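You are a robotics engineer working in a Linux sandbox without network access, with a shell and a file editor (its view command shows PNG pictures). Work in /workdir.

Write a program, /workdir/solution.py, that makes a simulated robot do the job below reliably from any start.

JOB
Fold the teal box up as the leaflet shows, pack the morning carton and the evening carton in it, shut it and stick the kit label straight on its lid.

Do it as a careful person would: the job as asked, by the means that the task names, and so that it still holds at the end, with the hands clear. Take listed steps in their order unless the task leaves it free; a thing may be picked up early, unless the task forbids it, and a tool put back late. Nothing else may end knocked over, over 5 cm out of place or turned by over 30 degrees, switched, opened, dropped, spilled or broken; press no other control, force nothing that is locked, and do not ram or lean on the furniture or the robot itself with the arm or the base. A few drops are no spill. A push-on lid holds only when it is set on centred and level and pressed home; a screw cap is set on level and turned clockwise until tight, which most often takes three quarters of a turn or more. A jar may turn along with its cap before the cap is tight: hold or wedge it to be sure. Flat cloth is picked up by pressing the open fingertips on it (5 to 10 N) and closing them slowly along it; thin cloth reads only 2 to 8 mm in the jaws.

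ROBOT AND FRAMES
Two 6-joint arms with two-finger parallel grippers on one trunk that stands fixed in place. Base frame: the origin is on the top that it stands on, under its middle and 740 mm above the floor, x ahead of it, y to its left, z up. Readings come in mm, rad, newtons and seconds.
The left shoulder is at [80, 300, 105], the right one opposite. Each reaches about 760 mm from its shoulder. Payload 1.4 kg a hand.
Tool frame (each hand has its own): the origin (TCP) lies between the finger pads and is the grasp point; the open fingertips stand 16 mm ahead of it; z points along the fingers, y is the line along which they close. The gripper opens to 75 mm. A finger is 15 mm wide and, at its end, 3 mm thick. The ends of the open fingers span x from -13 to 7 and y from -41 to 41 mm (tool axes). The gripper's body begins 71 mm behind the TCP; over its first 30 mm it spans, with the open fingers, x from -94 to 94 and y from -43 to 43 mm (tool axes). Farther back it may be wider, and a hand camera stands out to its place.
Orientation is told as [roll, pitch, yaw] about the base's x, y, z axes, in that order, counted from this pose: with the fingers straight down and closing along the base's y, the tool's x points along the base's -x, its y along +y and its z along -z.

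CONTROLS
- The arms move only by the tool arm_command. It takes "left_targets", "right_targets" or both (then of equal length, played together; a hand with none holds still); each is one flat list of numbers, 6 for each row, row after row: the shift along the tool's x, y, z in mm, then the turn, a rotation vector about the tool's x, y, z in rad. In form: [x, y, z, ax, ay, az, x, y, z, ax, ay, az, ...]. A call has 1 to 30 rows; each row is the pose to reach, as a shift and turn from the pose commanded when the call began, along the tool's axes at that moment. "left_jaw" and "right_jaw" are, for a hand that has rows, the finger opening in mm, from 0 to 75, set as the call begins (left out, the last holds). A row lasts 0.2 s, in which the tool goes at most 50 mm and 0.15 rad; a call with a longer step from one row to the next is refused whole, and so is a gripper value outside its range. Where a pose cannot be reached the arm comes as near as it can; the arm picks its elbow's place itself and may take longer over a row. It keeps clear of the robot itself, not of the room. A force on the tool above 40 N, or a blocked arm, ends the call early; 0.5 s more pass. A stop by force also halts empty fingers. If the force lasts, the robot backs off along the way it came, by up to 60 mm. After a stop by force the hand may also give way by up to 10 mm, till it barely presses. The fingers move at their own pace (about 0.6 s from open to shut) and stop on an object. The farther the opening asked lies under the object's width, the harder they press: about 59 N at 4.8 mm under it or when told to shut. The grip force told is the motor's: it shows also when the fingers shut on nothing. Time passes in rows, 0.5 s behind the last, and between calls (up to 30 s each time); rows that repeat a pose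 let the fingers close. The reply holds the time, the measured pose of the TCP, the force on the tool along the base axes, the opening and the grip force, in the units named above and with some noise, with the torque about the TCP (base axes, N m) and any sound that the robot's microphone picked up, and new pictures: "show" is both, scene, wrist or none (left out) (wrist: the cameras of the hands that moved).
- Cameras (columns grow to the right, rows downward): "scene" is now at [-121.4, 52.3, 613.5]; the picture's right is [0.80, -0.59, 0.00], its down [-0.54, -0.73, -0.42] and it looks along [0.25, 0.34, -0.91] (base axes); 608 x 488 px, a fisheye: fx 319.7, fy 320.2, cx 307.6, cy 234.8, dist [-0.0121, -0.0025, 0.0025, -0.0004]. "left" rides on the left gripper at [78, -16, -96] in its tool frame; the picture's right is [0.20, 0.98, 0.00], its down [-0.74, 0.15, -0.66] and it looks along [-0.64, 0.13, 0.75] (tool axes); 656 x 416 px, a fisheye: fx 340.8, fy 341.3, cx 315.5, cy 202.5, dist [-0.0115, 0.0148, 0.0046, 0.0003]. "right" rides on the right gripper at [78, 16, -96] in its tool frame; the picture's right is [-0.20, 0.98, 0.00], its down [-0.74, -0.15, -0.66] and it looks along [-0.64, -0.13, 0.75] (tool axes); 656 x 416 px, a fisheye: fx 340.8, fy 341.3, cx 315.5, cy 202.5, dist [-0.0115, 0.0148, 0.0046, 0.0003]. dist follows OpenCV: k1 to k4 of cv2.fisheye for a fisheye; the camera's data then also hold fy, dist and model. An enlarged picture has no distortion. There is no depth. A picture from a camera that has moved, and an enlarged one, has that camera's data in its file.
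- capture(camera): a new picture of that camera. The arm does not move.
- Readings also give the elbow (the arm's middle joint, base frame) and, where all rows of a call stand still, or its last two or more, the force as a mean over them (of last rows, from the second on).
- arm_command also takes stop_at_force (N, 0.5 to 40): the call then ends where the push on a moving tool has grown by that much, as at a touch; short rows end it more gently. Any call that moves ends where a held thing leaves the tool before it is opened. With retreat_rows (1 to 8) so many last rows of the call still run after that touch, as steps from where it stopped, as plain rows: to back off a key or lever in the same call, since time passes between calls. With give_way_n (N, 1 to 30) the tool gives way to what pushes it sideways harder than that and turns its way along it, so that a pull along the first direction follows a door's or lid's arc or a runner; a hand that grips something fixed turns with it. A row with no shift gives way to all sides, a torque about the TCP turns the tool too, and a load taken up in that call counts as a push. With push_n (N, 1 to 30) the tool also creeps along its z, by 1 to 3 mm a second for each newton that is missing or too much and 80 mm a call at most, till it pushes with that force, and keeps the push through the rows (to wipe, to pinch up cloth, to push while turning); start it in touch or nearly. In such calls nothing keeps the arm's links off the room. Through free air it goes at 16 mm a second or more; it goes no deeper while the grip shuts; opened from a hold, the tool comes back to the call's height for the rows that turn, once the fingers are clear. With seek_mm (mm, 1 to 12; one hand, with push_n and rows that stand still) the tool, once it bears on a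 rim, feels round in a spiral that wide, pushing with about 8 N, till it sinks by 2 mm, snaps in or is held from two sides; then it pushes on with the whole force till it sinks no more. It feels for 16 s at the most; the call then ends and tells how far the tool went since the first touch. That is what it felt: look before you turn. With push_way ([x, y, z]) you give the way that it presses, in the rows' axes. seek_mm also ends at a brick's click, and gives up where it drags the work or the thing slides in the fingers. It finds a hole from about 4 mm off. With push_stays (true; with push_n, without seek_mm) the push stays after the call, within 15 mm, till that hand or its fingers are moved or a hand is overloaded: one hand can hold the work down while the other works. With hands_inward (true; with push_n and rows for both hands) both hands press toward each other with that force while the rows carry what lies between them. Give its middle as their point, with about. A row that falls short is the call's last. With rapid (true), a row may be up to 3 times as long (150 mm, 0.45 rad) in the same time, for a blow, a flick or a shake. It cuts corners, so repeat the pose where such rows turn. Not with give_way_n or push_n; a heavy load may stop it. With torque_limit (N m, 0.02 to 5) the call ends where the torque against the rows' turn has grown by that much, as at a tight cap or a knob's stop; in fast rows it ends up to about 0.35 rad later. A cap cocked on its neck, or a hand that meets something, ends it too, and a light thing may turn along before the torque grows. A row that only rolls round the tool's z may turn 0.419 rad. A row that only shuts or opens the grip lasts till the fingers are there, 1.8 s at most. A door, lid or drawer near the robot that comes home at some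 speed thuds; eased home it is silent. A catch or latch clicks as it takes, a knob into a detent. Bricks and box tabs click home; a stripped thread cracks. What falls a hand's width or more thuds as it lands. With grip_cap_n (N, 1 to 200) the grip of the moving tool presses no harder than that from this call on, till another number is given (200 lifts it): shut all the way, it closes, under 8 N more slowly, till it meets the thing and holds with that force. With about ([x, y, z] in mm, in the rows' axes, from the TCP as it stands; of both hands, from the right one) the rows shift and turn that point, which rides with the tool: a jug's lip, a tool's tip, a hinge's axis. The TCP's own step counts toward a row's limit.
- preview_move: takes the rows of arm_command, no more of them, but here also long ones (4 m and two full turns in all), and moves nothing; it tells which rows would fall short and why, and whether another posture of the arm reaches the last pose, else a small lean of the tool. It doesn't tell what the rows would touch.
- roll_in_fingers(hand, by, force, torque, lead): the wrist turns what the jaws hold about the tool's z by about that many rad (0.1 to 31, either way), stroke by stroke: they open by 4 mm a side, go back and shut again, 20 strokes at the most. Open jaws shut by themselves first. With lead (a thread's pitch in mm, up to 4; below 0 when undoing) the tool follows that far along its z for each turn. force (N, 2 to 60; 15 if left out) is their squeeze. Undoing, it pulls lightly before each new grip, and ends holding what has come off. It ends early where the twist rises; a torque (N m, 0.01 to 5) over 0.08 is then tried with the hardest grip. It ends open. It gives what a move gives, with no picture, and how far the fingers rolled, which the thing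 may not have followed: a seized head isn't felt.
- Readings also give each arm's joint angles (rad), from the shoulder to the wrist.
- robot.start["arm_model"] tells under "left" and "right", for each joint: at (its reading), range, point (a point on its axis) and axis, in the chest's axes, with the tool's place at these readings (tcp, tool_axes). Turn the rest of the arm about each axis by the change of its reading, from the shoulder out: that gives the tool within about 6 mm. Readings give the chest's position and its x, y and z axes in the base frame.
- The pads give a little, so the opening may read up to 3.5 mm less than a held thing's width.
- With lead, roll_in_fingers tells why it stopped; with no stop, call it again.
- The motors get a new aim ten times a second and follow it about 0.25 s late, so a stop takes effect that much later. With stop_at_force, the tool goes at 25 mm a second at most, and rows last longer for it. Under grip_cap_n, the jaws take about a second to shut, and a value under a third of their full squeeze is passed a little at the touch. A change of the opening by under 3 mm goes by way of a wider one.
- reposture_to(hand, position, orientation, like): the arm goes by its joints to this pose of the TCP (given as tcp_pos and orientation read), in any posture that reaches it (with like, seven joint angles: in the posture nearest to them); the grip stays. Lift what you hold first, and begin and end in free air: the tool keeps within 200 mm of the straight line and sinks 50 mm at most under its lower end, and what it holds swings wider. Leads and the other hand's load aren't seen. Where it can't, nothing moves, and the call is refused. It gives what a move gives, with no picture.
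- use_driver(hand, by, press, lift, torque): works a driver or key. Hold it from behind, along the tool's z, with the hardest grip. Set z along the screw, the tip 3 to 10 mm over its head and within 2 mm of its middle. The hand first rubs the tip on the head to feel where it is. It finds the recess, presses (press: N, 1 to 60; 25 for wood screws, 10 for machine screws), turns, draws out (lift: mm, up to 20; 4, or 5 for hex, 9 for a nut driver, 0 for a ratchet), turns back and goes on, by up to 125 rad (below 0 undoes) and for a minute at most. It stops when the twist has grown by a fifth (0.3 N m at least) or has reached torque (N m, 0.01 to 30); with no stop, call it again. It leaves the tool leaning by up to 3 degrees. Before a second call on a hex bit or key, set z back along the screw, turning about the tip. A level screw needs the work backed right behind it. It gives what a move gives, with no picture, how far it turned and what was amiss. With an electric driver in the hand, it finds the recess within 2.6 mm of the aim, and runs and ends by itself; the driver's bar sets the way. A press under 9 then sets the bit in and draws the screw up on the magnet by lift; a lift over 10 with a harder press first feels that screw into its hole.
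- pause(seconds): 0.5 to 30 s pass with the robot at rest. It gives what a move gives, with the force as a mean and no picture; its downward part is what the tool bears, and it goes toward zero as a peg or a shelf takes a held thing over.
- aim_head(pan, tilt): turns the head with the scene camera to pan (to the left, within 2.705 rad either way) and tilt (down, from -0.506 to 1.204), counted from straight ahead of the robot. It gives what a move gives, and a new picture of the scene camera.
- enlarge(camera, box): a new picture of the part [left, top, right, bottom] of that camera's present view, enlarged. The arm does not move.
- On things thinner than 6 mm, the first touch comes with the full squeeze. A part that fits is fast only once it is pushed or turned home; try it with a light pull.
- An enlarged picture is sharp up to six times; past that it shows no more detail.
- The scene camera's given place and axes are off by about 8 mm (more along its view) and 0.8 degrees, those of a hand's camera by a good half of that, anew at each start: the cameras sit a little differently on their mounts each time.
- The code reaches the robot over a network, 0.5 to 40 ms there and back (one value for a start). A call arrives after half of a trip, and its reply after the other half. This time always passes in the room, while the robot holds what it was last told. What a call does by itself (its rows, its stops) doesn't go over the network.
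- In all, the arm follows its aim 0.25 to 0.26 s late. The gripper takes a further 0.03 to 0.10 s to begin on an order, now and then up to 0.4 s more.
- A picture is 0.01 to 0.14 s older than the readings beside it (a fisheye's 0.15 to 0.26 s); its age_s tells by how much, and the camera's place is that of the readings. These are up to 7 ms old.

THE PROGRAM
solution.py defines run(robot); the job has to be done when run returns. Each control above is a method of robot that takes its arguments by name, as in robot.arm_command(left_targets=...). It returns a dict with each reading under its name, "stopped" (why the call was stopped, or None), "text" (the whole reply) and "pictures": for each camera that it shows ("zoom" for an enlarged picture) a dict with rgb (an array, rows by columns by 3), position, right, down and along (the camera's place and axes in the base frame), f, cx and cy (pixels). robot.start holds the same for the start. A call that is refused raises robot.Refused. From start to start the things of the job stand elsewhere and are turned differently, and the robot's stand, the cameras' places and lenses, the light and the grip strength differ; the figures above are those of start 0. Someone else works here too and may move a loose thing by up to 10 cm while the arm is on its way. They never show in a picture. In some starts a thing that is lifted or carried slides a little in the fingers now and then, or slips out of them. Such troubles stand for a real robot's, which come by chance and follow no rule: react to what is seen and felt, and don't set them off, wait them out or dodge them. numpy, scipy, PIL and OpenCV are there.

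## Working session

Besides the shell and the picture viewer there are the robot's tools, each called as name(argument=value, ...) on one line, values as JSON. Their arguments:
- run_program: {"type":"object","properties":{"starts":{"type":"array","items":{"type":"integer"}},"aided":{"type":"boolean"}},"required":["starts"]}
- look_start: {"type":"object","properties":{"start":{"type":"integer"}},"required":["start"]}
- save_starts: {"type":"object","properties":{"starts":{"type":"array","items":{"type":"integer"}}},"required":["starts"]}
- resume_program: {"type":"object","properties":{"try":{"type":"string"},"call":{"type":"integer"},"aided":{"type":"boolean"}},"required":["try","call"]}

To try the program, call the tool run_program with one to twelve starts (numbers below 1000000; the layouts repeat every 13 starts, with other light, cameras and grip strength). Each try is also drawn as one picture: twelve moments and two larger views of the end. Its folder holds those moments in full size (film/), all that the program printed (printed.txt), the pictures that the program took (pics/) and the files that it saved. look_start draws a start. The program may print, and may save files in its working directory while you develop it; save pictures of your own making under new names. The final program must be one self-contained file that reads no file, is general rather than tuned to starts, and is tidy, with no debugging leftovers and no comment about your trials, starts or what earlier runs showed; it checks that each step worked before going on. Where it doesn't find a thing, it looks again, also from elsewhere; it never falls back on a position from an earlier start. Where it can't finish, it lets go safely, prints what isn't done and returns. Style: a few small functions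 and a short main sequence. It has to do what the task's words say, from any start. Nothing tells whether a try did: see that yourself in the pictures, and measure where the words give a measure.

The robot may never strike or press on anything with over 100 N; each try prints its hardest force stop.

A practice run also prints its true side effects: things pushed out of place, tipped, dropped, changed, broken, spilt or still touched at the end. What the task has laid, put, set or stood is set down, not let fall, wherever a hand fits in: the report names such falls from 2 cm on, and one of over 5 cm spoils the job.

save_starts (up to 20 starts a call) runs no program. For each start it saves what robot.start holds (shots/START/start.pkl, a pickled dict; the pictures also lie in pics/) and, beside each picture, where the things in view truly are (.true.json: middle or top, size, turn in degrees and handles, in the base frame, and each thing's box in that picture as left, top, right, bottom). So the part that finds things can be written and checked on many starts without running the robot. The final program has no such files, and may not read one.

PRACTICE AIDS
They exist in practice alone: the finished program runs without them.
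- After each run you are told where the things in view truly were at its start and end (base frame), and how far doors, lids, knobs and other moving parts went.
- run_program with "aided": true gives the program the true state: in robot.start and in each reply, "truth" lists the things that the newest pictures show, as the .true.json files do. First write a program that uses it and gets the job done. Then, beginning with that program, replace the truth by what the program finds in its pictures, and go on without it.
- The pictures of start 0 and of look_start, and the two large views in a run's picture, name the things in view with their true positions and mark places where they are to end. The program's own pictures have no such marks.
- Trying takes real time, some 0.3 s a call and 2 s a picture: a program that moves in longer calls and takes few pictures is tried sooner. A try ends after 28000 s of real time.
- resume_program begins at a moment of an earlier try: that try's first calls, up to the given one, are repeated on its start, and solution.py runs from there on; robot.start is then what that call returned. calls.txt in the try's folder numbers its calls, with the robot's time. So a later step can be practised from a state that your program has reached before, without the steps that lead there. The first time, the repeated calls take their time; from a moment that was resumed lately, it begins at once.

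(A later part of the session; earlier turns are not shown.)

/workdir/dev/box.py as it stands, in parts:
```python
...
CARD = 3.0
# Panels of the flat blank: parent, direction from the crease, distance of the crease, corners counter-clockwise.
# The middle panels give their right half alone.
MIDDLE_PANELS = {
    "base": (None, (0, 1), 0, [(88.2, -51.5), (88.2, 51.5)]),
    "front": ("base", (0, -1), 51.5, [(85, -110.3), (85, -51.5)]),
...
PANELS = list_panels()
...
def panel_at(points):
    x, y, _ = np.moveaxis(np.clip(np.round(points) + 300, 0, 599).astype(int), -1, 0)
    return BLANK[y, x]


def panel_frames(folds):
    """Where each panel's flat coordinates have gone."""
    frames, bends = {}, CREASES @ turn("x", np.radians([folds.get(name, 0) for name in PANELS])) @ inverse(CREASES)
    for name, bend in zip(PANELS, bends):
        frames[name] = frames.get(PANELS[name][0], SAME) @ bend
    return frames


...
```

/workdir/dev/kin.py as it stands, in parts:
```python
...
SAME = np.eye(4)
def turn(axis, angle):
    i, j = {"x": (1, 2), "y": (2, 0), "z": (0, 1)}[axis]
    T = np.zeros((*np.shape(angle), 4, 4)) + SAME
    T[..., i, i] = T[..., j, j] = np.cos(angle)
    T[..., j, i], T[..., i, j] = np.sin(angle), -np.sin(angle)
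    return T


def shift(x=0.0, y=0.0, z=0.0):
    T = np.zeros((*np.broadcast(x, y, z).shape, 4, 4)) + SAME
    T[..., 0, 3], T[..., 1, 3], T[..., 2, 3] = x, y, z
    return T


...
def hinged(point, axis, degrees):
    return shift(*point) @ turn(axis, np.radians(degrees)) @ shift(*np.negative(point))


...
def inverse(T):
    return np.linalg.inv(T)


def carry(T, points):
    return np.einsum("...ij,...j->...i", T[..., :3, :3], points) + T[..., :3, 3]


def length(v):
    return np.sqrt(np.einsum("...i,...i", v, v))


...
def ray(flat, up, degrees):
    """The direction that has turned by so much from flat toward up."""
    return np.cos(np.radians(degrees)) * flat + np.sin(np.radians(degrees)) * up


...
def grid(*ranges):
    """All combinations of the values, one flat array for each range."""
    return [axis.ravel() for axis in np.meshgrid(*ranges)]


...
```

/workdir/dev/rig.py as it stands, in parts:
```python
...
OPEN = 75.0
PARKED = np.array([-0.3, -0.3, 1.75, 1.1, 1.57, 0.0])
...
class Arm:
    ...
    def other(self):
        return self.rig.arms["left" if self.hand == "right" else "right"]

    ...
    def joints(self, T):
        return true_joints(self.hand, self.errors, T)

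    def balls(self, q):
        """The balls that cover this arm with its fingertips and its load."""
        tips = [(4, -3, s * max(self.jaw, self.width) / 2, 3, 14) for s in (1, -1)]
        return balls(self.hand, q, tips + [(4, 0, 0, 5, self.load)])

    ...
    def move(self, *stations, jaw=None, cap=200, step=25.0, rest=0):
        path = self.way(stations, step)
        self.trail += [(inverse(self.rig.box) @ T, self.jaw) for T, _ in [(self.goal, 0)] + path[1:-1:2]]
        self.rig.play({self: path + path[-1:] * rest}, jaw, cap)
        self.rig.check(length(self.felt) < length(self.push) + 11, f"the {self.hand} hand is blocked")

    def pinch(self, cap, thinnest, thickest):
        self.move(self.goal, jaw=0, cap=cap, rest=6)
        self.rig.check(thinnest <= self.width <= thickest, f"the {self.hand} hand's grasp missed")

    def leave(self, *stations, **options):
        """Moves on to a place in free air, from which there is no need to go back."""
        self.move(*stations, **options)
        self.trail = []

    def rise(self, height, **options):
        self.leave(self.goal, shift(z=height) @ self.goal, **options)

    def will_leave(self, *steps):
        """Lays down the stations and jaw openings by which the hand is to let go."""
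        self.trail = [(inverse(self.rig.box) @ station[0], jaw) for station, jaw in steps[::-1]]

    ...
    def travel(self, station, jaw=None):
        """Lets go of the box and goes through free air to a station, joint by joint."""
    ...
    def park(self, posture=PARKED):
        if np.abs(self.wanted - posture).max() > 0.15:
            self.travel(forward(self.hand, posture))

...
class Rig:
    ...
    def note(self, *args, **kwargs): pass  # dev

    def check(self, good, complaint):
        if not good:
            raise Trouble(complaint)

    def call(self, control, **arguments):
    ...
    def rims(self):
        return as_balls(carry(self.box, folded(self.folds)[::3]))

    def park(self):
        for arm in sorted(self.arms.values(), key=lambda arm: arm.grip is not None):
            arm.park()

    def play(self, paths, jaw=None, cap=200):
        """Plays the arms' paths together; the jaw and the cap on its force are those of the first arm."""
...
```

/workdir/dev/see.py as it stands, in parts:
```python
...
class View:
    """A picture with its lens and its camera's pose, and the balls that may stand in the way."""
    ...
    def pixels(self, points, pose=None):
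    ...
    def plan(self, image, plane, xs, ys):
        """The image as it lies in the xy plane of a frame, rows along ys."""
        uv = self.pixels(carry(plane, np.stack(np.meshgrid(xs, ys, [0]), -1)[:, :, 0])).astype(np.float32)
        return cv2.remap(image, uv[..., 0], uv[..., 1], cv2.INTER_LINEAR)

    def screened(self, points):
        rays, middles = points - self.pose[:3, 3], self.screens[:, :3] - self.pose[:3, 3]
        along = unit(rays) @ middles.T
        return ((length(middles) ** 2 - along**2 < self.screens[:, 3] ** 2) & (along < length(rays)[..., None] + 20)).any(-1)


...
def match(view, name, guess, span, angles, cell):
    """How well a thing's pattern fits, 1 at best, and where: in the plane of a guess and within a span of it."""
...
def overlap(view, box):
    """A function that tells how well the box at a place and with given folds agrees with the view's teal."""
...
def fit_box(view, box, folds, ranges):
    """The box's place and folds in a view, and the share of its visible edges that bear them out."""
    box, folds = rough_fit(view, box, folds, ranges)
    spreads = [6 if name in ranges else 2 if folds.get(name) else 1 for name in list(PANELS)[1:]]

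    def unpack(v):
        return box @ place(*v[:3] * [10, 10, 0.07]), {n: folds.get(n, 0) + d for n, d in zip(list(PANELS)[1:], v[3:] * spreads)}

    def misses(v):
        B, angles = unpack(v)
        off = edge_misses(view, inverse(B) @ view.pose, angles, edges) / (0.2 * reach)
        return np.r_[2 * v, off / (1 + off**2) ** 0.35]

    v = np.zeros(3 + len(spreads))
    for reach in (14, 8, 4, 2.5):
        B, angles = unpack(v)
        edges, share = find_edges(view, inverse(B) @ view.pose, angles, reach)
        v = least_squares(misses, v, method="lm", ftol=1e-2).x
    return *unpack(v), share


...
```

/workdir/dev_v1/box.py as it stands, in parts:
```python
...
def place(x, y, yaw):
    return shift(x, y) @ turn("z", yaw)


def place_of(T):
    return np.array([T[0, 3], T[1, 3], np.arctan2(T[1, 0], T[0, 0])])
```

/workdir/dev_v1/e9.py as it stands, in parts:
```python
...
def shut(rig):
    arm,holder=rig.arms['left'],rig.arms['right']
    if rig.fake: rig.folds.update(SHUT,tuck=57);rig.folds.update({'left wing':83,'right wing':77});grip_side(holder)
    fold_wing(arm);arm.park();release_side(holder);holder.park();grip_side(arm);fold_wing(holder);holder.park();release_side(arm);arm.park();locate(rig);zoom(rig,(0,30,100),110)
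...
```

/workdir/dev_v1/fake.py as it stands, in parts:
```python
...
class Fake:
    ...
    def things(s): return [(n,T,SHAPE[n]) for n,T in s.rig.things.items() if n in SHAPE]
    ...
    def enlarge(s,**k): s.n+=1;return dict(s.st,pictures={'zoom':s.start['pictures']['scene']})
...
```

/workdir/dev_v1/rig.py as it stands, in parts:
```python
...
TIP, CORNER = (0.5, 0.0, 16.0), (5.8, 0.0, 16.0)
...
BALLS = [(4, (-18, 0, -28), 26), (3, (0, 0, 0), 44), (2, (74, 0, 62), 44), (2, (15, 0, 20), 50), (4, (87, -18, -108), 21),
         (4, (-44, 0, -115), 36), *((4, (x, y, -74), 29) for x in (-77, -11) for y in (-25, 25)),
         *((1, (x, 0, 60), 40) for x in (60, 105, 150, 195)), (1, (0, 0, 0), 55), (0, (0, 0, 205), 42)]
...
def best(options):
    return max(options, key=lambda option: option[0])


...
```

View /workdir/pics/m.png

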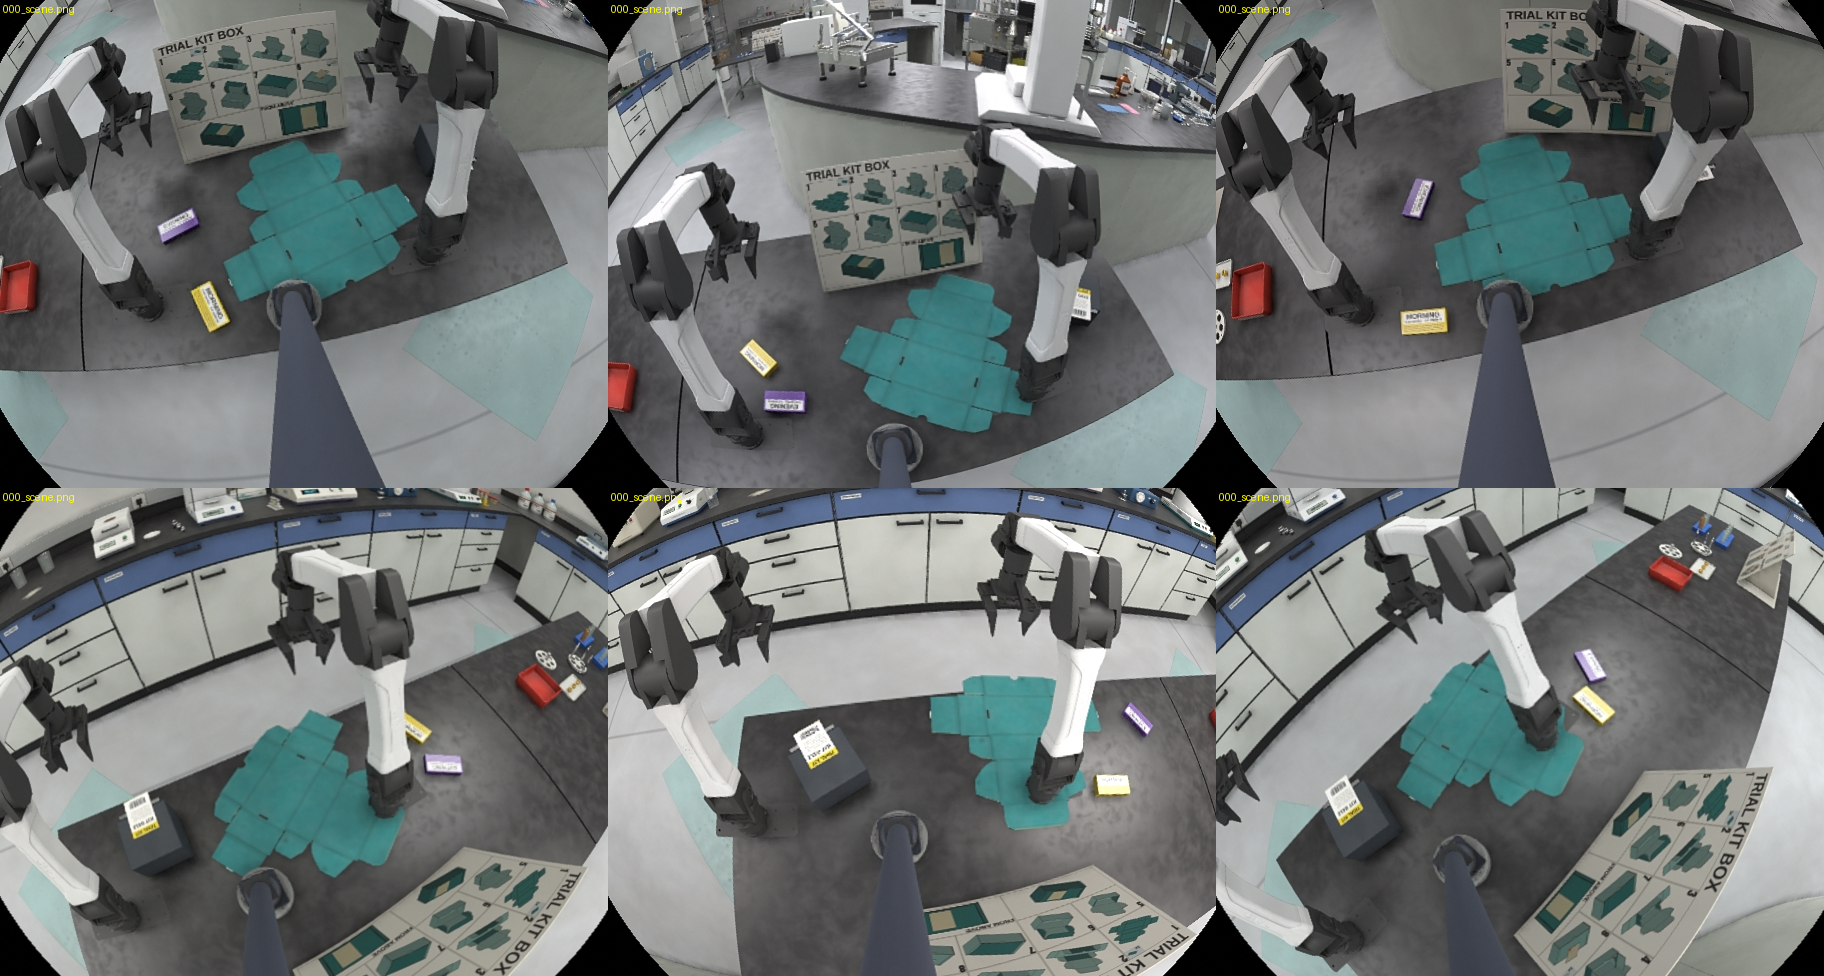

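```bash
cd /workdir/dev; 
python3 - <<'E'
import re
s=open('box.py').read()
s=s.replace('"base": (None, (0, 1), 0, [(88.2','"base": (None, (0, 1), 51.5, [(88.2')
s=s.replace("# The middle panels give their right half alone.","# The middle panels give their right half alone. The base's angle is the whole box's tilt about its back edge.")
open('box.py','w').write(s)
s=open('see.py').read()
s=s.replace('''    spreads = [6 if name in ranges else 2 if folds.get(name) else 1 for name in list(PANELS)[1:]]''','''    spreads = [6 if name in ranges else 2 if folds.get(name) else 0.2 if name == "base" else 1 for name in PANELS]''')
s=s.replace("zip(list(PANELS)[1:], v[3:] * spreads)","zip(PANELS, v[3:] * spreads)")
open('see.py','w').write(s)
E
cat > find.py <<'E'
from rig import *
from scipy.ndimage import median_filter  # top

# ---- Finding things ----

LANES = np.arange(-400, 401, 10.0)
TOPS = {"blank": CARD, "morning": 17, "evening": 17, "label": 75}


def screens(rig):
    """Balls round all of the robot that may stand before the head's camera."""
    more = [(0, 0, 0, z, 42) for z in range(-70, 200, 45)] + [(4, x, -12, -120, 10) for x in range(0, 70, 15)]
    arms = [np.vstack([arm.balls(q), balls(arm.hand, q, more)[len(BALLS):]])
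            for arm in rig.arms.values() for q in [joints(arm.hand, arm.pose)]]
    return np.vstack(arms + [(0, 0, 0, 55)] + [(-0.25 * z, 0, z, 25) for z in range(60, 400, 30)]) + [0, 0, 0, 4]


def look_about(rig, pan=0.0):
    rig.scene = View(rig.call("aim_head", pan=pan, tilt=1.1)["pictures"]["scene"], rig.scene_error, screens(rig))
    return rig.scene


def look_at(rig, points, border=15):
    """An enlarged picture of the points from the head's camera."""
    uv, size = rig.scene.pixels(points), np.array(rig.scene.red.shape[::-1])
    half = min(np.ptp(uv, axis=0).max() / 2 + border, size[1] / 2 - 1)
    middle = np.clip((uv.min(0) + uv.max(0)) / 2, half, size - half - 1)
    part = np.r_[middle - half, middle + half].astype(int).tolist()
    return View(rig.robot.enlarge(camera="scene", box=part)["pictures"]["zoom"], rig.scene_error, screens(rig))


def recognise(view, name, guess, span, turns=range(0, 360, 10)):
    """The pose of a thing's top face in the plane of a guess and within a span of it, or None."""
    cell = 7 if name == "blank" else 3
    score, T = match(view, name, match(view, name, guess, span, turns, cell)[1], 2 * cell, range(-7, 8), cell / 3)
    view.score = score  # dev
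    return T if score > 0.55 else None


def search(rig, names):
    """Looks for things with the head, to all sides and with the arms in other postures if need be."""
    found = {}
    for lean, pan in itertools.product((0, 0.45, -0.35), (0.0, -0.8, 0.8)):
        for arm in rig.arms.values():
            arm.park(PARKED + lean * np.array([1, 1, -1, 0, 0, 0]))
        look_about(rig, pan)
        for name in [name for name in names if name not in found]:
            span, cell, border = (350, 7, 150) if name == "blank" else (700, 4, 55)
            rough = match(rig.scene, name, shift(150, 0, TOPS[name]), span, range(0, 360, 10), cell)[1]
            if (T := recognise(view := look_at(rig, [rough[:3, 3]], border), name, rough, 45)) is not None:
                found[name] = T
            rig.note(f"search {name} {view.score:.2f} {place_of(rough if T is None else T) * [1, 1, 57.3]}")  # dev
        if len(found) == len(names):
            break
    rig.park()
    if pan or lean:
        look_about(rig)
    rig.check(len(found) == len(names), f"not to be seen: {', '.join(set(names) - set(found))}")
    return found


def survey(rig):
    """Finds the flat blank, the cartons, the label and, lane by lane, how far the free table reaches ahead."""
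    rig.things = search(rig, TOPS)
    rig.box = shift(z=-CARD) @ rig.things.pop("blank")
    xs, view = np.arange(150, 620, 4.0), rig.scene
    points = np.stack(np.meshgrid(xs, LANES, [0]), -1)[:, :, 0]
    view.screens = np.vstack([view.screens, [(*T[:3, 3], 60) for T in rig.things.values()]])
    grey, hidden = view.plan(np.minimum(view.red, view.blue), SAME, xs, LANES), view.screened(points)
    hidden |= panel_at(carry(inverse(rig.box), points)) < 255
    bright = (grey > 1.5 * np.median(grey[~hidden & (xs < 280)])) & ~hidden
    bright = cv2.erode(bright.astype(np.uint8), np.ones((1, 3)), anchor=(0, 0))
    border = np.where(bright.any(1), bright.argmax(1), len(xs) - 1)
    seen = ~hidden[range(len(LANES)), border - 5]
    rig.borders = np.interp(LANES, LANES[seen], median_filter(xs[border[seen]], 7, mode="nearest"))
    # Where the table is deep, what cuts the view of it short is something that stands on it.
    if np.percentile(rig.borders, 80) > 450:
        rig.walls = [(x + 50, y, 50, 220) for x, y in zip(rig.borders[::3], LANES[::3]) if x < 480]
    rig.note(f"borders {rig.borders[::4].astype(int)} walls {len(rig.walls)}")  # dev


def locate(rig, panels=()):
    """Finds the box anew, and the angles of some of its panels."""
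    if rig.scene is None:
        return
    ranges = {name: (-70, 0) if name == "base" else (0, 110) for name in panels}
    box, folds, share = fit_box(look_at(rig, rig.rims()[:, :3]), rig.box, rig.folds, ranges)
    if share < 0.45 and not any(arm.trail for arm in rig.arms.values()):
        rig.note(f"poor fit {share:.2f}")  # dev
        rig.park()
        agreement, steps = overlap(look_about(rig), rig.box), np.arange(-120, 121, 20)
        places = rig.box @ place(*grid(steps, steps, np.arange(-0.9, 1, 0.15)))
        rig.box = best((agreement(B, rig.folds), B) for B in places)[1]
        box, folds, share = fit_box(look_at(rig, rig.rims()[:, :3], 25), rig.box, rig.folds, ranges)
    rig.fitted = box, folds, share, panels  # dev
    rig.note("located", box=True)  # dev
    rig.check(share > 0.3, "the box does not look as it should")
    rig.box = box
    rig.folds.update({name: folds[name] if abs(folds[name]) > 7 else 0 for name in panels})
E
cat > fold.py <<'E'
from lay import *

# ---- Back wall, front wall and ears ----


def hold(arm, spot, force, stance):
    """Presses the flat card onto the table with the shut fingers."""
    def at(z, force=0):
        return arm.at((*spot, z), stance, CORNER, -force * Z)

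    arm.travel(at(35), jaw=1)
    arm.move(at(20), at(12), at(7), at(CARD), at(CARD, force))
    arm.will_leave((at(35), 1))


def follow(arm, at, angles, parts, most):
    """Goes along an arc in several parts, each of which makes up for the hand's lag in the one before."""
    lag = np.zeros(3)
    for part in np.array_split(angles, parts):
        arm.move(*[at(angle, lag) for angle in part], step=14)
        behind = arm.lag(at(part[-1], 0))
        arm.rig.note(f"follow {np.round(part[-1])} {behind}", arm)  # dev
        arm.rig.check(length(behind) < 2 * most, f"the {arm.hand} hand is stuck")
        lag = np.clip(lag + behind, -most, most)


def poke(arm):
    """Lifts the lid off the table: one open finger presses against the wing's cut edge and takes it along by friction."""
    point, hinge, bitten = (CORNER[0], -OPEN / 2, CORNER[2]), np.array([95, 51.5, 0]), 0

    def at(angle, shifted=0, force=(0, 0, 0)):
        return arm.at(hinge + 145.5 * ray(Y, Z, angle) + shifted, (20, -3.5, 90), point, force)

    def lifting(angle, share=1):
        return at(angle, bitten, share * (min(1, angle / 10) * ray(Y, Z, angle + 90) - 4 * ray(Y, Z, angle)))

    arm.travel(at(0, 9 * Y + 40 * Z), jaw=OPEN)
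    arm.move(*[at(0, 9 * Y + z * Z) for z in (20, 10, 5, 2)], at(0, 9 * Y, -Z), at(0, 4 * Y, -Z - Y), at(0, Y, -Z - 2 * Y),
             at(0, force=-1.5 * Z - 4 * Y), rest=1)
    bitten = arm.where(point) - hinge - 145.5 * Y
    arm.rig.note("bite", arm, point=point)  # dev
    arm.move(*[lifting(angle) for angle in np.r_[0:6:1.5, 6:28:3]], rest=8)
    arm.rig.note("lifted", arm, point=point)  # dev
    arm.move(*[lifting(11 + 16 * share, share) for share in (0.8, 0.6, 0.4, 0.2, 0)], at(11, 9 * Y))
    arm.rise(30)


def sweep_back(arm, stance, force, top):
    """The shut fingers reach behind the wing's edge and lead the lid and the back wall up; the crease needs time to set."""
    start = arm.rig.folds.get("back", 0)

    def at(angle, shifted=0, force=0):
        upright = max(angle, 90)
        where = (97, 51.5, 1.5) + 145 * ray(Y, Z, angle) - 19 * ray(Y, Z, upright) - 4 * ray(Y, Z, upright + 90)
        way = ray(Y, Z, angle + 90) - 1.5 * max(0, np.cos(np.radians(angle))) ** 2 * ray(Y, Z, angle)
        return arm.at(where + shifted, stance(angle), CORNER, force * way)

    behind = (12 + start / 6) * Y
    arm.travel(at(start, behind + 40 * Z), jaw=1)
    arm.move(at(start, behind), at(start), step=12)
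    follow(arm, lambda angle, lag: at(angle, lag, force * min(1, (angle - start) / 25)), np.linspace(start + 5, top, 16), 4, 15)
    arm.rig.call("pause", seconds=9)
    arm.rig.folds["back"] = 0.54 * top
    arm.move(*[at(top - share * (0.42 * top + 10), 0, (1 - share) * force) for share in np.linspace(0, 1, 9)], step=16)
    arm.rise(35)


def bend_back(arm):
    rig = arm.rig
    hold(arm.other, (10, -10), 12, (35, 0, 90))
    x, y, _ = carry(rig.box, arm.mirror * [97, 197, 0])
    if not rig.folds.get("back") and (rig.walls or x < np.interp(y, LANES, rig.borders) + 20):
        poke(arm)
        locate(rig, ["back"])
        rig.check(rig.folds.get("back"), "the finger slipped off the card's edge")
    sweep_back(arm, lambda angle: (35, -10 + 0.3 * angle, 90), 1.1, 85)


def raise_back(arm):
    hold(arm.other, (120, 0), 13, (40, 0, 0))
    sweep_back(arm, lambda angle: (38, 8, 90), 1.3, 142)


def bend_front(arm):
    """Tips the box onto its back, takes the front wall that then stands in the air and folds it against the table."""
    rig, back = arm.rig, arm.rig.folds["back"]

    def on_lid(angle, above=0):
        return arm.at((40, 51.5, 5 + above) + 85 * ray(Y, Z, angle), (25, 0, 90), CORNER)

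    def on_wall(tilt, slope, above=0):
        box = rig.box @ hinged((0, 51.5, 0), "x", -tilt) @ hinged((0, -51.5, 1.5), "x", tilt + 90 - slope)
        return arm.at((30, -51.5, 34 + above), (30, 0, 90), CORNER, box=box)

    if rig.folds.get("base"):
        arm.travel(on_wall(back, back + 17, 50), jaw=60)
    else:
        arm.travel(on_lid(back, 35), jaw=1)
        arm.move(*[on_lid(angle) for angle in np.linspace(back + 10, 12, 10)], step=12)
        rig.note("tipped", arm)  # dev
        arm.leave(on_lid(12, 130), on_wall(back, back + 17, 50), jaw=60)
    arm.move(on_wall(back, back + 17), step=12)
    arm.pinch(30, 1, 6)
    rig.note("pinched", arm)  # dev
    arm.move(*[on_wall(share * back, 100 + share * (back - 83)) for share in np.linspace(1, 0, 14)], rest=1)
    rig.folds.update(base=0, front=54)
    arm.move(on_wall(0, 75))
    arm.will_leave((on_wall(0, 75, 50), 40))


def on_front(arm, slope=91, force=0, lifted=0, above=0):
    box = shift(z=lifted) @ arm.rig.box @ hinged((0, -51.5, 1.5), "x", 90 - slope)
    lean = 20 if arm.rig.folds.get(arm.hand + " outer") else 33
    return arm.at((62, -51.5, 32 + above), (lean, 0, 90), CORNER, -force * Z, box)


def grip_front(arm):
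    """Takes the front wall between the fingers, sets it upright and presses it onto the table."""
    if arm.grip is not on_front:
        slope = min(arm.rig.folds["front"] + 2, 90)
        arm.travel(on_front(arm, slope, above=50), jaw=50)
        arm.move(on_front(arm, slope), step=14)
        arm.pinch(40, 1, 6)
        if slope < 62:
            arm.move(on_front(arm, 100, 6))
            arm.rig.call("pause", seconds=8)
        arm.grip, arm.rig.folds["front"] = on_front, 90
        arm.will_leave((on_front(arm, 66), 0), (on_front(arm, 66, above=50), 30), springs={"front": 64})
    arm.move(on_front(arm), on_front(arm, force=8))
    arm.rig.note("gripped", arm, point=CORNER)  # dev


def fold_flap(arm, name, at, force, top):
    """Pushes an ear or a wing well past its place, to which it then springs back."""
    start = arm.rig.folds.get(name, 0)
    arm.travel(at(start - 18, 35 * X + 25 * Z), jaw=1)
    arm.move(at(start - 18, 25 * X), at(start - 18), step=14)
    follow(arm, lambda angle, lag: at(angle, lag, force), np.linspace(start, top, 12), 3, 8)
    arm.rig.call("pause", seconds=5)
    arm.rig.folds[name] = 88
    arm.leave(*[at(angle) for angle in (130, 110, 90, 70)], at(70, 30 * X + 28 * Z))


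def fold_ear(arm, wall):
    s = PANELS[wall][1][1]
    leaning = hinged((0, s * 51.5, 1.5), "x", s * (arm.rig.folds[wall] - 90))

    def at(angle, shifted=0, force=0):
        way = ray(X, -s * Y, angle + 90)
        where = carry(leaning, (85, s * 51.5, 34) + 34 * ray(X, -s * Y, angle) - 8 * way)
        stance = (21, 0, 90) if wall == "front" else (42, 30, np.interp(angle, [70, 130], [0, 80]))
        return arm.at(where + shifted, stance, TIP, force * way)

    fold_flap(arm, f"{arm.hand} {wall} ear", at, 1.3, 154 + 4 * s)


def fold_front_ear(arm):
    fold_ear(arm, "front")


def fold_back_ear(arm):
    fold_ear(arm, "back")
E
cat > side.py <<'E'
from fold import *

# ---- The double side walls ----


def side_panels(arm):
    return [f"{arm.hand} {panel}" for panel in ("outer", "top", "inner")]


def on_side(arm, slope=90, force=0, lifted=0):
    along = -5 if arm.rig.folds.get(arm.other.hand + " inner", 0) > 75 else 12
    return arm.at((85, along, 26 + lifted), (0, 50, 0), TIP, -force * Z)


def grip_side(arm):
    """Clamps a finished side wall, and with it the ears within."""
    if arm.grip is not on_side:
        before = shift(*arm.rig.box[:3, :3] @ [15 * arm.side, -35, 0]) @ on_side(arm, lifted=60)[0], np.zeros(3)
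        arm.travel(before, jaw=34)
        arm.move(on_side(arm, lifted=50), on_side(arm), step=14)
        arm.pinch(45, 6.5, 12)
        arm.grip = on_side
        arm.will_leave((on_side(arm, lifted=50), 30), (before, 30))
    arm.move(on_side(arm, force=8))
    arm.rig.note("clamped", arm)  # dev


def behind_side(arm, angle, force=0, shifted=0):
    where = (88.2, -26, 1.5) + 104 * ray(X, Z, angle) + shifted
    return arm.at(where, (np.interp(angle, [20, 90], [42, 10]), angle / 3.5, (angle - 96) / 4), TIP, force * ray(X, Z, angle + 90))


def raise_side(arm):
    """The other hand lifts the box, so that this one gets under the flat side wall and can bend it up."""
    holder, held = arm.other, arm.other.grip
    arm.travel(behind_side(arm, 10, shifted=38 * X + 50 * Z), jaw=1)
    holder.move(held(holder), held(holder, 72), held(holder, 72, lifted=55), step=12)
    arm.move(behind_side(arm, 10, shifted=38 * X), behind_side(arm, 10), step=14)
    arm.rig.play({arm: arm.way([behind_side(arm, 20, 0.7)], 9), holder: holder.way([held(holder, 72), held(holder, 72, 6)], 9)})
    arm.rig.note("down", arm, holder)  # dev
    arm.move(*[behind_side(arm, angle, 0.9) for angle in range(30, 91, 10)])
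    holder.move(held(holder, force=8), rest=15)
    arm.rig.note("up", arm)  # dev
    arm.rig.folds[arm.hand + " outer"] = 48
    arm.leave(*[behind_side(arm, angle) for angle in range(80, 35, -10)], behind_side(arm, 40, shifted=30 * X + 30 * Z))


def wedge_ears(arm):
    """Drags the back wall upright by its ear and bears on both ears with the fingers' flat, which keeps both walls up."""
    def at(angle, push=(0, 0, 0), shifted=0):
        return arm.at((86, 35, 1.5) + 57 * ray(Y, Z, angle) + shifted, (62, 30, 0), (-9.4, -6.5, -11.3), push)

    folds, start = arm.rig.folds, arm.rig.folds["back"] + 32
    arm.travel(at(start, shifted=30 * Z), jaw=1)
    arm.move(at(start, shifted=6 * Z), at(start), at(start, -4 * Z), step=6)
    arm.move(*[at(angle, (0, 0.015 * (angle - 90), -5)) for angle in np.linspace(start, 126, 8)], rest=1)
    arm.move(at(128, (0, -1, -6)), at(128, -14 * Z), rest=1)
    arm.rig.note("wedged", arm)  # dev
    arm.will_leave((at(128, shifted=8 * Z), 1), (at(128, shifted=(45, -15, 25)), 1))
    arm.other.will_leave((on_front(arm.other), 0), (on_front(arm.other, above=50), 30))
    folds.update(back=85, front=88)


def astride(arm, depth, lean, jaw, push=(-1.5, 0, 0), angle=90):
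    """The outer fingertip against the outer wall, so far below its top."""
    where = (89.7, -8, 1.5) + (59 - depth) * ray(X, Z, angle)
    return arm.at(where, (lean, 28, 0), (0.5, -jaw / 2, 16), push)


def roll_over(arm):
    """Pushes the outer wall upright and the inner one over its top, and ends with the fingers astride them."""
    def rolling(angle, jaw=0):
        way = ray(X, Z, angle + 90)
        return arm.at((88, -8, 60.6) + 46 * ray(X, Z, angle) - 4 * way, (12, 28, 0), (0.5, jaw / 2, 16), 1.4 * way - 0.3 * X)

    outer, top, inner = (arm.rig.folds.get(name, 0) for name in side_panels(arm))
    if top + inner < 45:
        arm.travel(behind_side(arm, 30, shifted=35 * X + 30 * Z), jaw=1)
        arm.move(*[behind_side(arm, angle, 0.7) for angle in np.linspace(30, 90, 8)])
        arm.move(*[rolling(angle) for angle in range(95, 150, 6)])
        arm.move(rolling(155, 20), rolling(160, 45), *[rolling(angle, 60) for angle in range(165, 190, 4)], jaw=60)
    elif outer < 75:
        arm.travel(astride(arm, -45, 45, OPEN, 0 * X, 32), jaw=OPEN)
        arm.move(*[astride(arm, 13, np.interp(angle, [45, 90], [45, 12]), OPEN, -0.5 * X, angle) for angle in range(30, 91, 10)])
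    else:
        arm.travel(astride(arm, -30, 12, 30, 0 * X), jaw=60)
        arm.move(astride(arm, 13, 12, 30, 0 * X), step=12)
    arm.move(astride(arm, 13, 12, 46), astride(arm, 15, 12, 46), astride(arm, 18, 12, 46), jaw=46, rest=2)
    arm.rig.call("pause", seconds=9)
    arm.rig.note("rolled", arm)  # dev


def seat_tab(arm):
    """Squeezes the two walls lightly and strokes down them, which sinks the tab into its slot, then presses it home."""
    def stroke(depth, force=0):
        return arm.at((85, -28 + 0.53 * max(depth, 38), 60.6 - depth), (0, 28, 0), TIP, (0, 0.3 * force, -force))

    def on_top(height, force=0):
        return arm.at((80.5, -5, height), (66, 25, 0), (-4, -4.3, 2), (0.1 * force, 0, -force))

    rig = arm.rig
    rig.folds.update(dict.fromkeys(side_panels(arm), 90))
    arm.will_leave((stroke(-22), 30))
    arm.move(astride(arm, 26, 4, 46), astride(arm, 38, -3, 46, (-1, 0, -4)), step=8)
    for _ in range(3):
        arm.move(astride(arm, 38, -3, 36, (-0.5, 0, -2)), jaw=36)
        arm.move(*[astride(arm, 38, -2, jaw, -2 * Z) for jaw in (28, 20, 12)], *[stroke(38, force) for force in (2, 3, 5)],
                 *[stroke(depth, 7) for depth in range(41, 53, 2)], stroke(51, 4), jaw=8.9, cap=25)
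        rig.note("stroked", arm)  # dev
        if rig.clicked:
            break
    rig.check(rig.clicked, f"the {arm.hand} tab did not click into its slot")
    arm.travel(on_top(85), jaw=1)
    arm.move(on_top(70), on_top(63, 2), on_top(62, 14), step=5, rest=4)
    rig.note("pressed", arm)  # dev
    arm.leave(on_top(63), on_top(85))


def close_side(arm):
    arm.rig.clicked = False
    roll_over(arm)
    seat_tab(arm)


def close_first_side(arm):
    """The hands change over twice, since the front and the back wall have to be held up until the side is clamped."""
    wedge_ears(arm)
    arm.other.park()
    locate(arm.rig, ["back", "front"])
    close_side(arm.other)
    grip_side(arm.other)
E
cat > lid.py <<'E'
from pack import *

# ---- The lid ----


def fold_wing(arm):
    lid = panel_frames(arm.rig.folds)["lid"]

    def at(angle, shifted=0, force=0):
        way = lid[:3, :3] @ ray(X, Z, angle + 90)
        where = carry(lid, (76.6, 151, 1.5) + 38 * ray(X, Z, angle)) - 6 * way
        return arm.at(where + shifted, (52, 35, np.interp(angle, [70, 130], [0, 80])), TIP, force * way)

    fold_flap(arm, arm.hand + " wing", at, 2.1, 158)


def fold_tuck(arm):
    """Bends the tuck flap so far alone that it stays springy enough to hold the lid shut."""
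    folds, start = arm.rig.folds, arm.rig.folds.get("tuck", 0)

    def at(angle, back=0):
        flap = panel_frames({**folds, "tuck": angle})["tuck"] @ shift(0, 210, 1.5) @ turn("x", -np.pi / 2)
        return arm.at((55, 0, 28), (55, 0, 90), (0.5, 0, 16 + back), box=arm.rig.box @ flap)

    arm.travel(at(start, 50), jaw=50)
    arm.move(at(start), step=14)
    arm.pinch(30, 1, 6)
    arm.move(*[at(angle) for angle in np.linspace(start, 100, 21)])
    arm.rig.note("turned", arm)  # dev
    arm.rig.call("pause", seconds=7)
    arm.move(*[at(angle) for angle in np.linspace(100, 60, 9)])
    folds["tuck"] = 58
    arm.will_leave((at(60, 50), 14))


def on_lid(arm, x, y, above=0, force=0):
    return arm.at((x, y, LID_TOP + above), (35, 10, 0), (0.5, -1.8, 16), -force * Z)


def draw_lid(arm):
    """One open finger bends the tuck flap under and draws the lid down by it, then the other one takes the lid over."""
    folds, holder = arm.rig.folds, arm.other

    def on_rim(above, force=0):
        return holder.at((84.5, -12, 62 + above), (45, 10, 0), (3, -2, 16), -force * Z)

    def on_tuck(state, shifted=0):
        back, lid, tuck, force, pull = state
        flap = panel_frames({"back": back, "lid": lid, "tuck": tuck})["tuck"]
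        return arm.at(carry(flap, (0, 248, 0)) + shifted, (35, 30, 90), (5.8, 22.5, 16), flap[:3, :3] @ (0, pull, force))

    def over_lid(height, lean, force=0):
        return arm.at((0, -8, height), (35, lean, 90), (5.8, -22.5, 16), -force * Z)

    holder.travel(on_rim(30), jaw=1)
    holder.move(on_rim(8), on_rim(0), on_rim(0, 12), step=6)
    holder.will_leave((on_rim(30), 1))
    start = [folds["back"], folds.get("lid", 0), folds["tuck"], 0.5, 0]
    bent = [90, start[1] + 8, 105, 2.6, 0.8]
    arm.travel(on_tuck(start, 25 * Z)[0], jaw=45)
    follow(arm, on_tuck, np.r_[np.linspace(start, bent, 8), np.linspace(bent, [90, 70, 114, 2.4, 1], 16)], 6, 10)
    arm.will_leave((over_lid(125, 20), 45))
    folds.update(back=90, lid=85, tuck=90)
    arm.move(over_lid(84, 26, 1), over_lid(63, -3, 3), over_lid(62, -3, 5), step=5)
    arm.rig.note("drawn", arm)  # dev


def shut_lid(arm):
    if arm.rig.folds.get("lid", 0) < 70:
        draw_lid(arm)
    arm.travel(on_lid(arm, 10, -35, 45), jaw=1)
    arm.move(on_lid(arm, 10, -35, 15), on_lid(arm, 10, -35, 2, 2), on_lid(arm, 10, -35, 2, 8), step=5)
    arm.rig.call("pause", seconds=8)
    arm.rig.note("pressed", arm)  # dev
    arm.leave(on_lid(arm, 10, -35), on_lid(arm, 10, -35, 35))
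    arm.rig.folds["lid"] = 90
E
```

```text
(no output)
```

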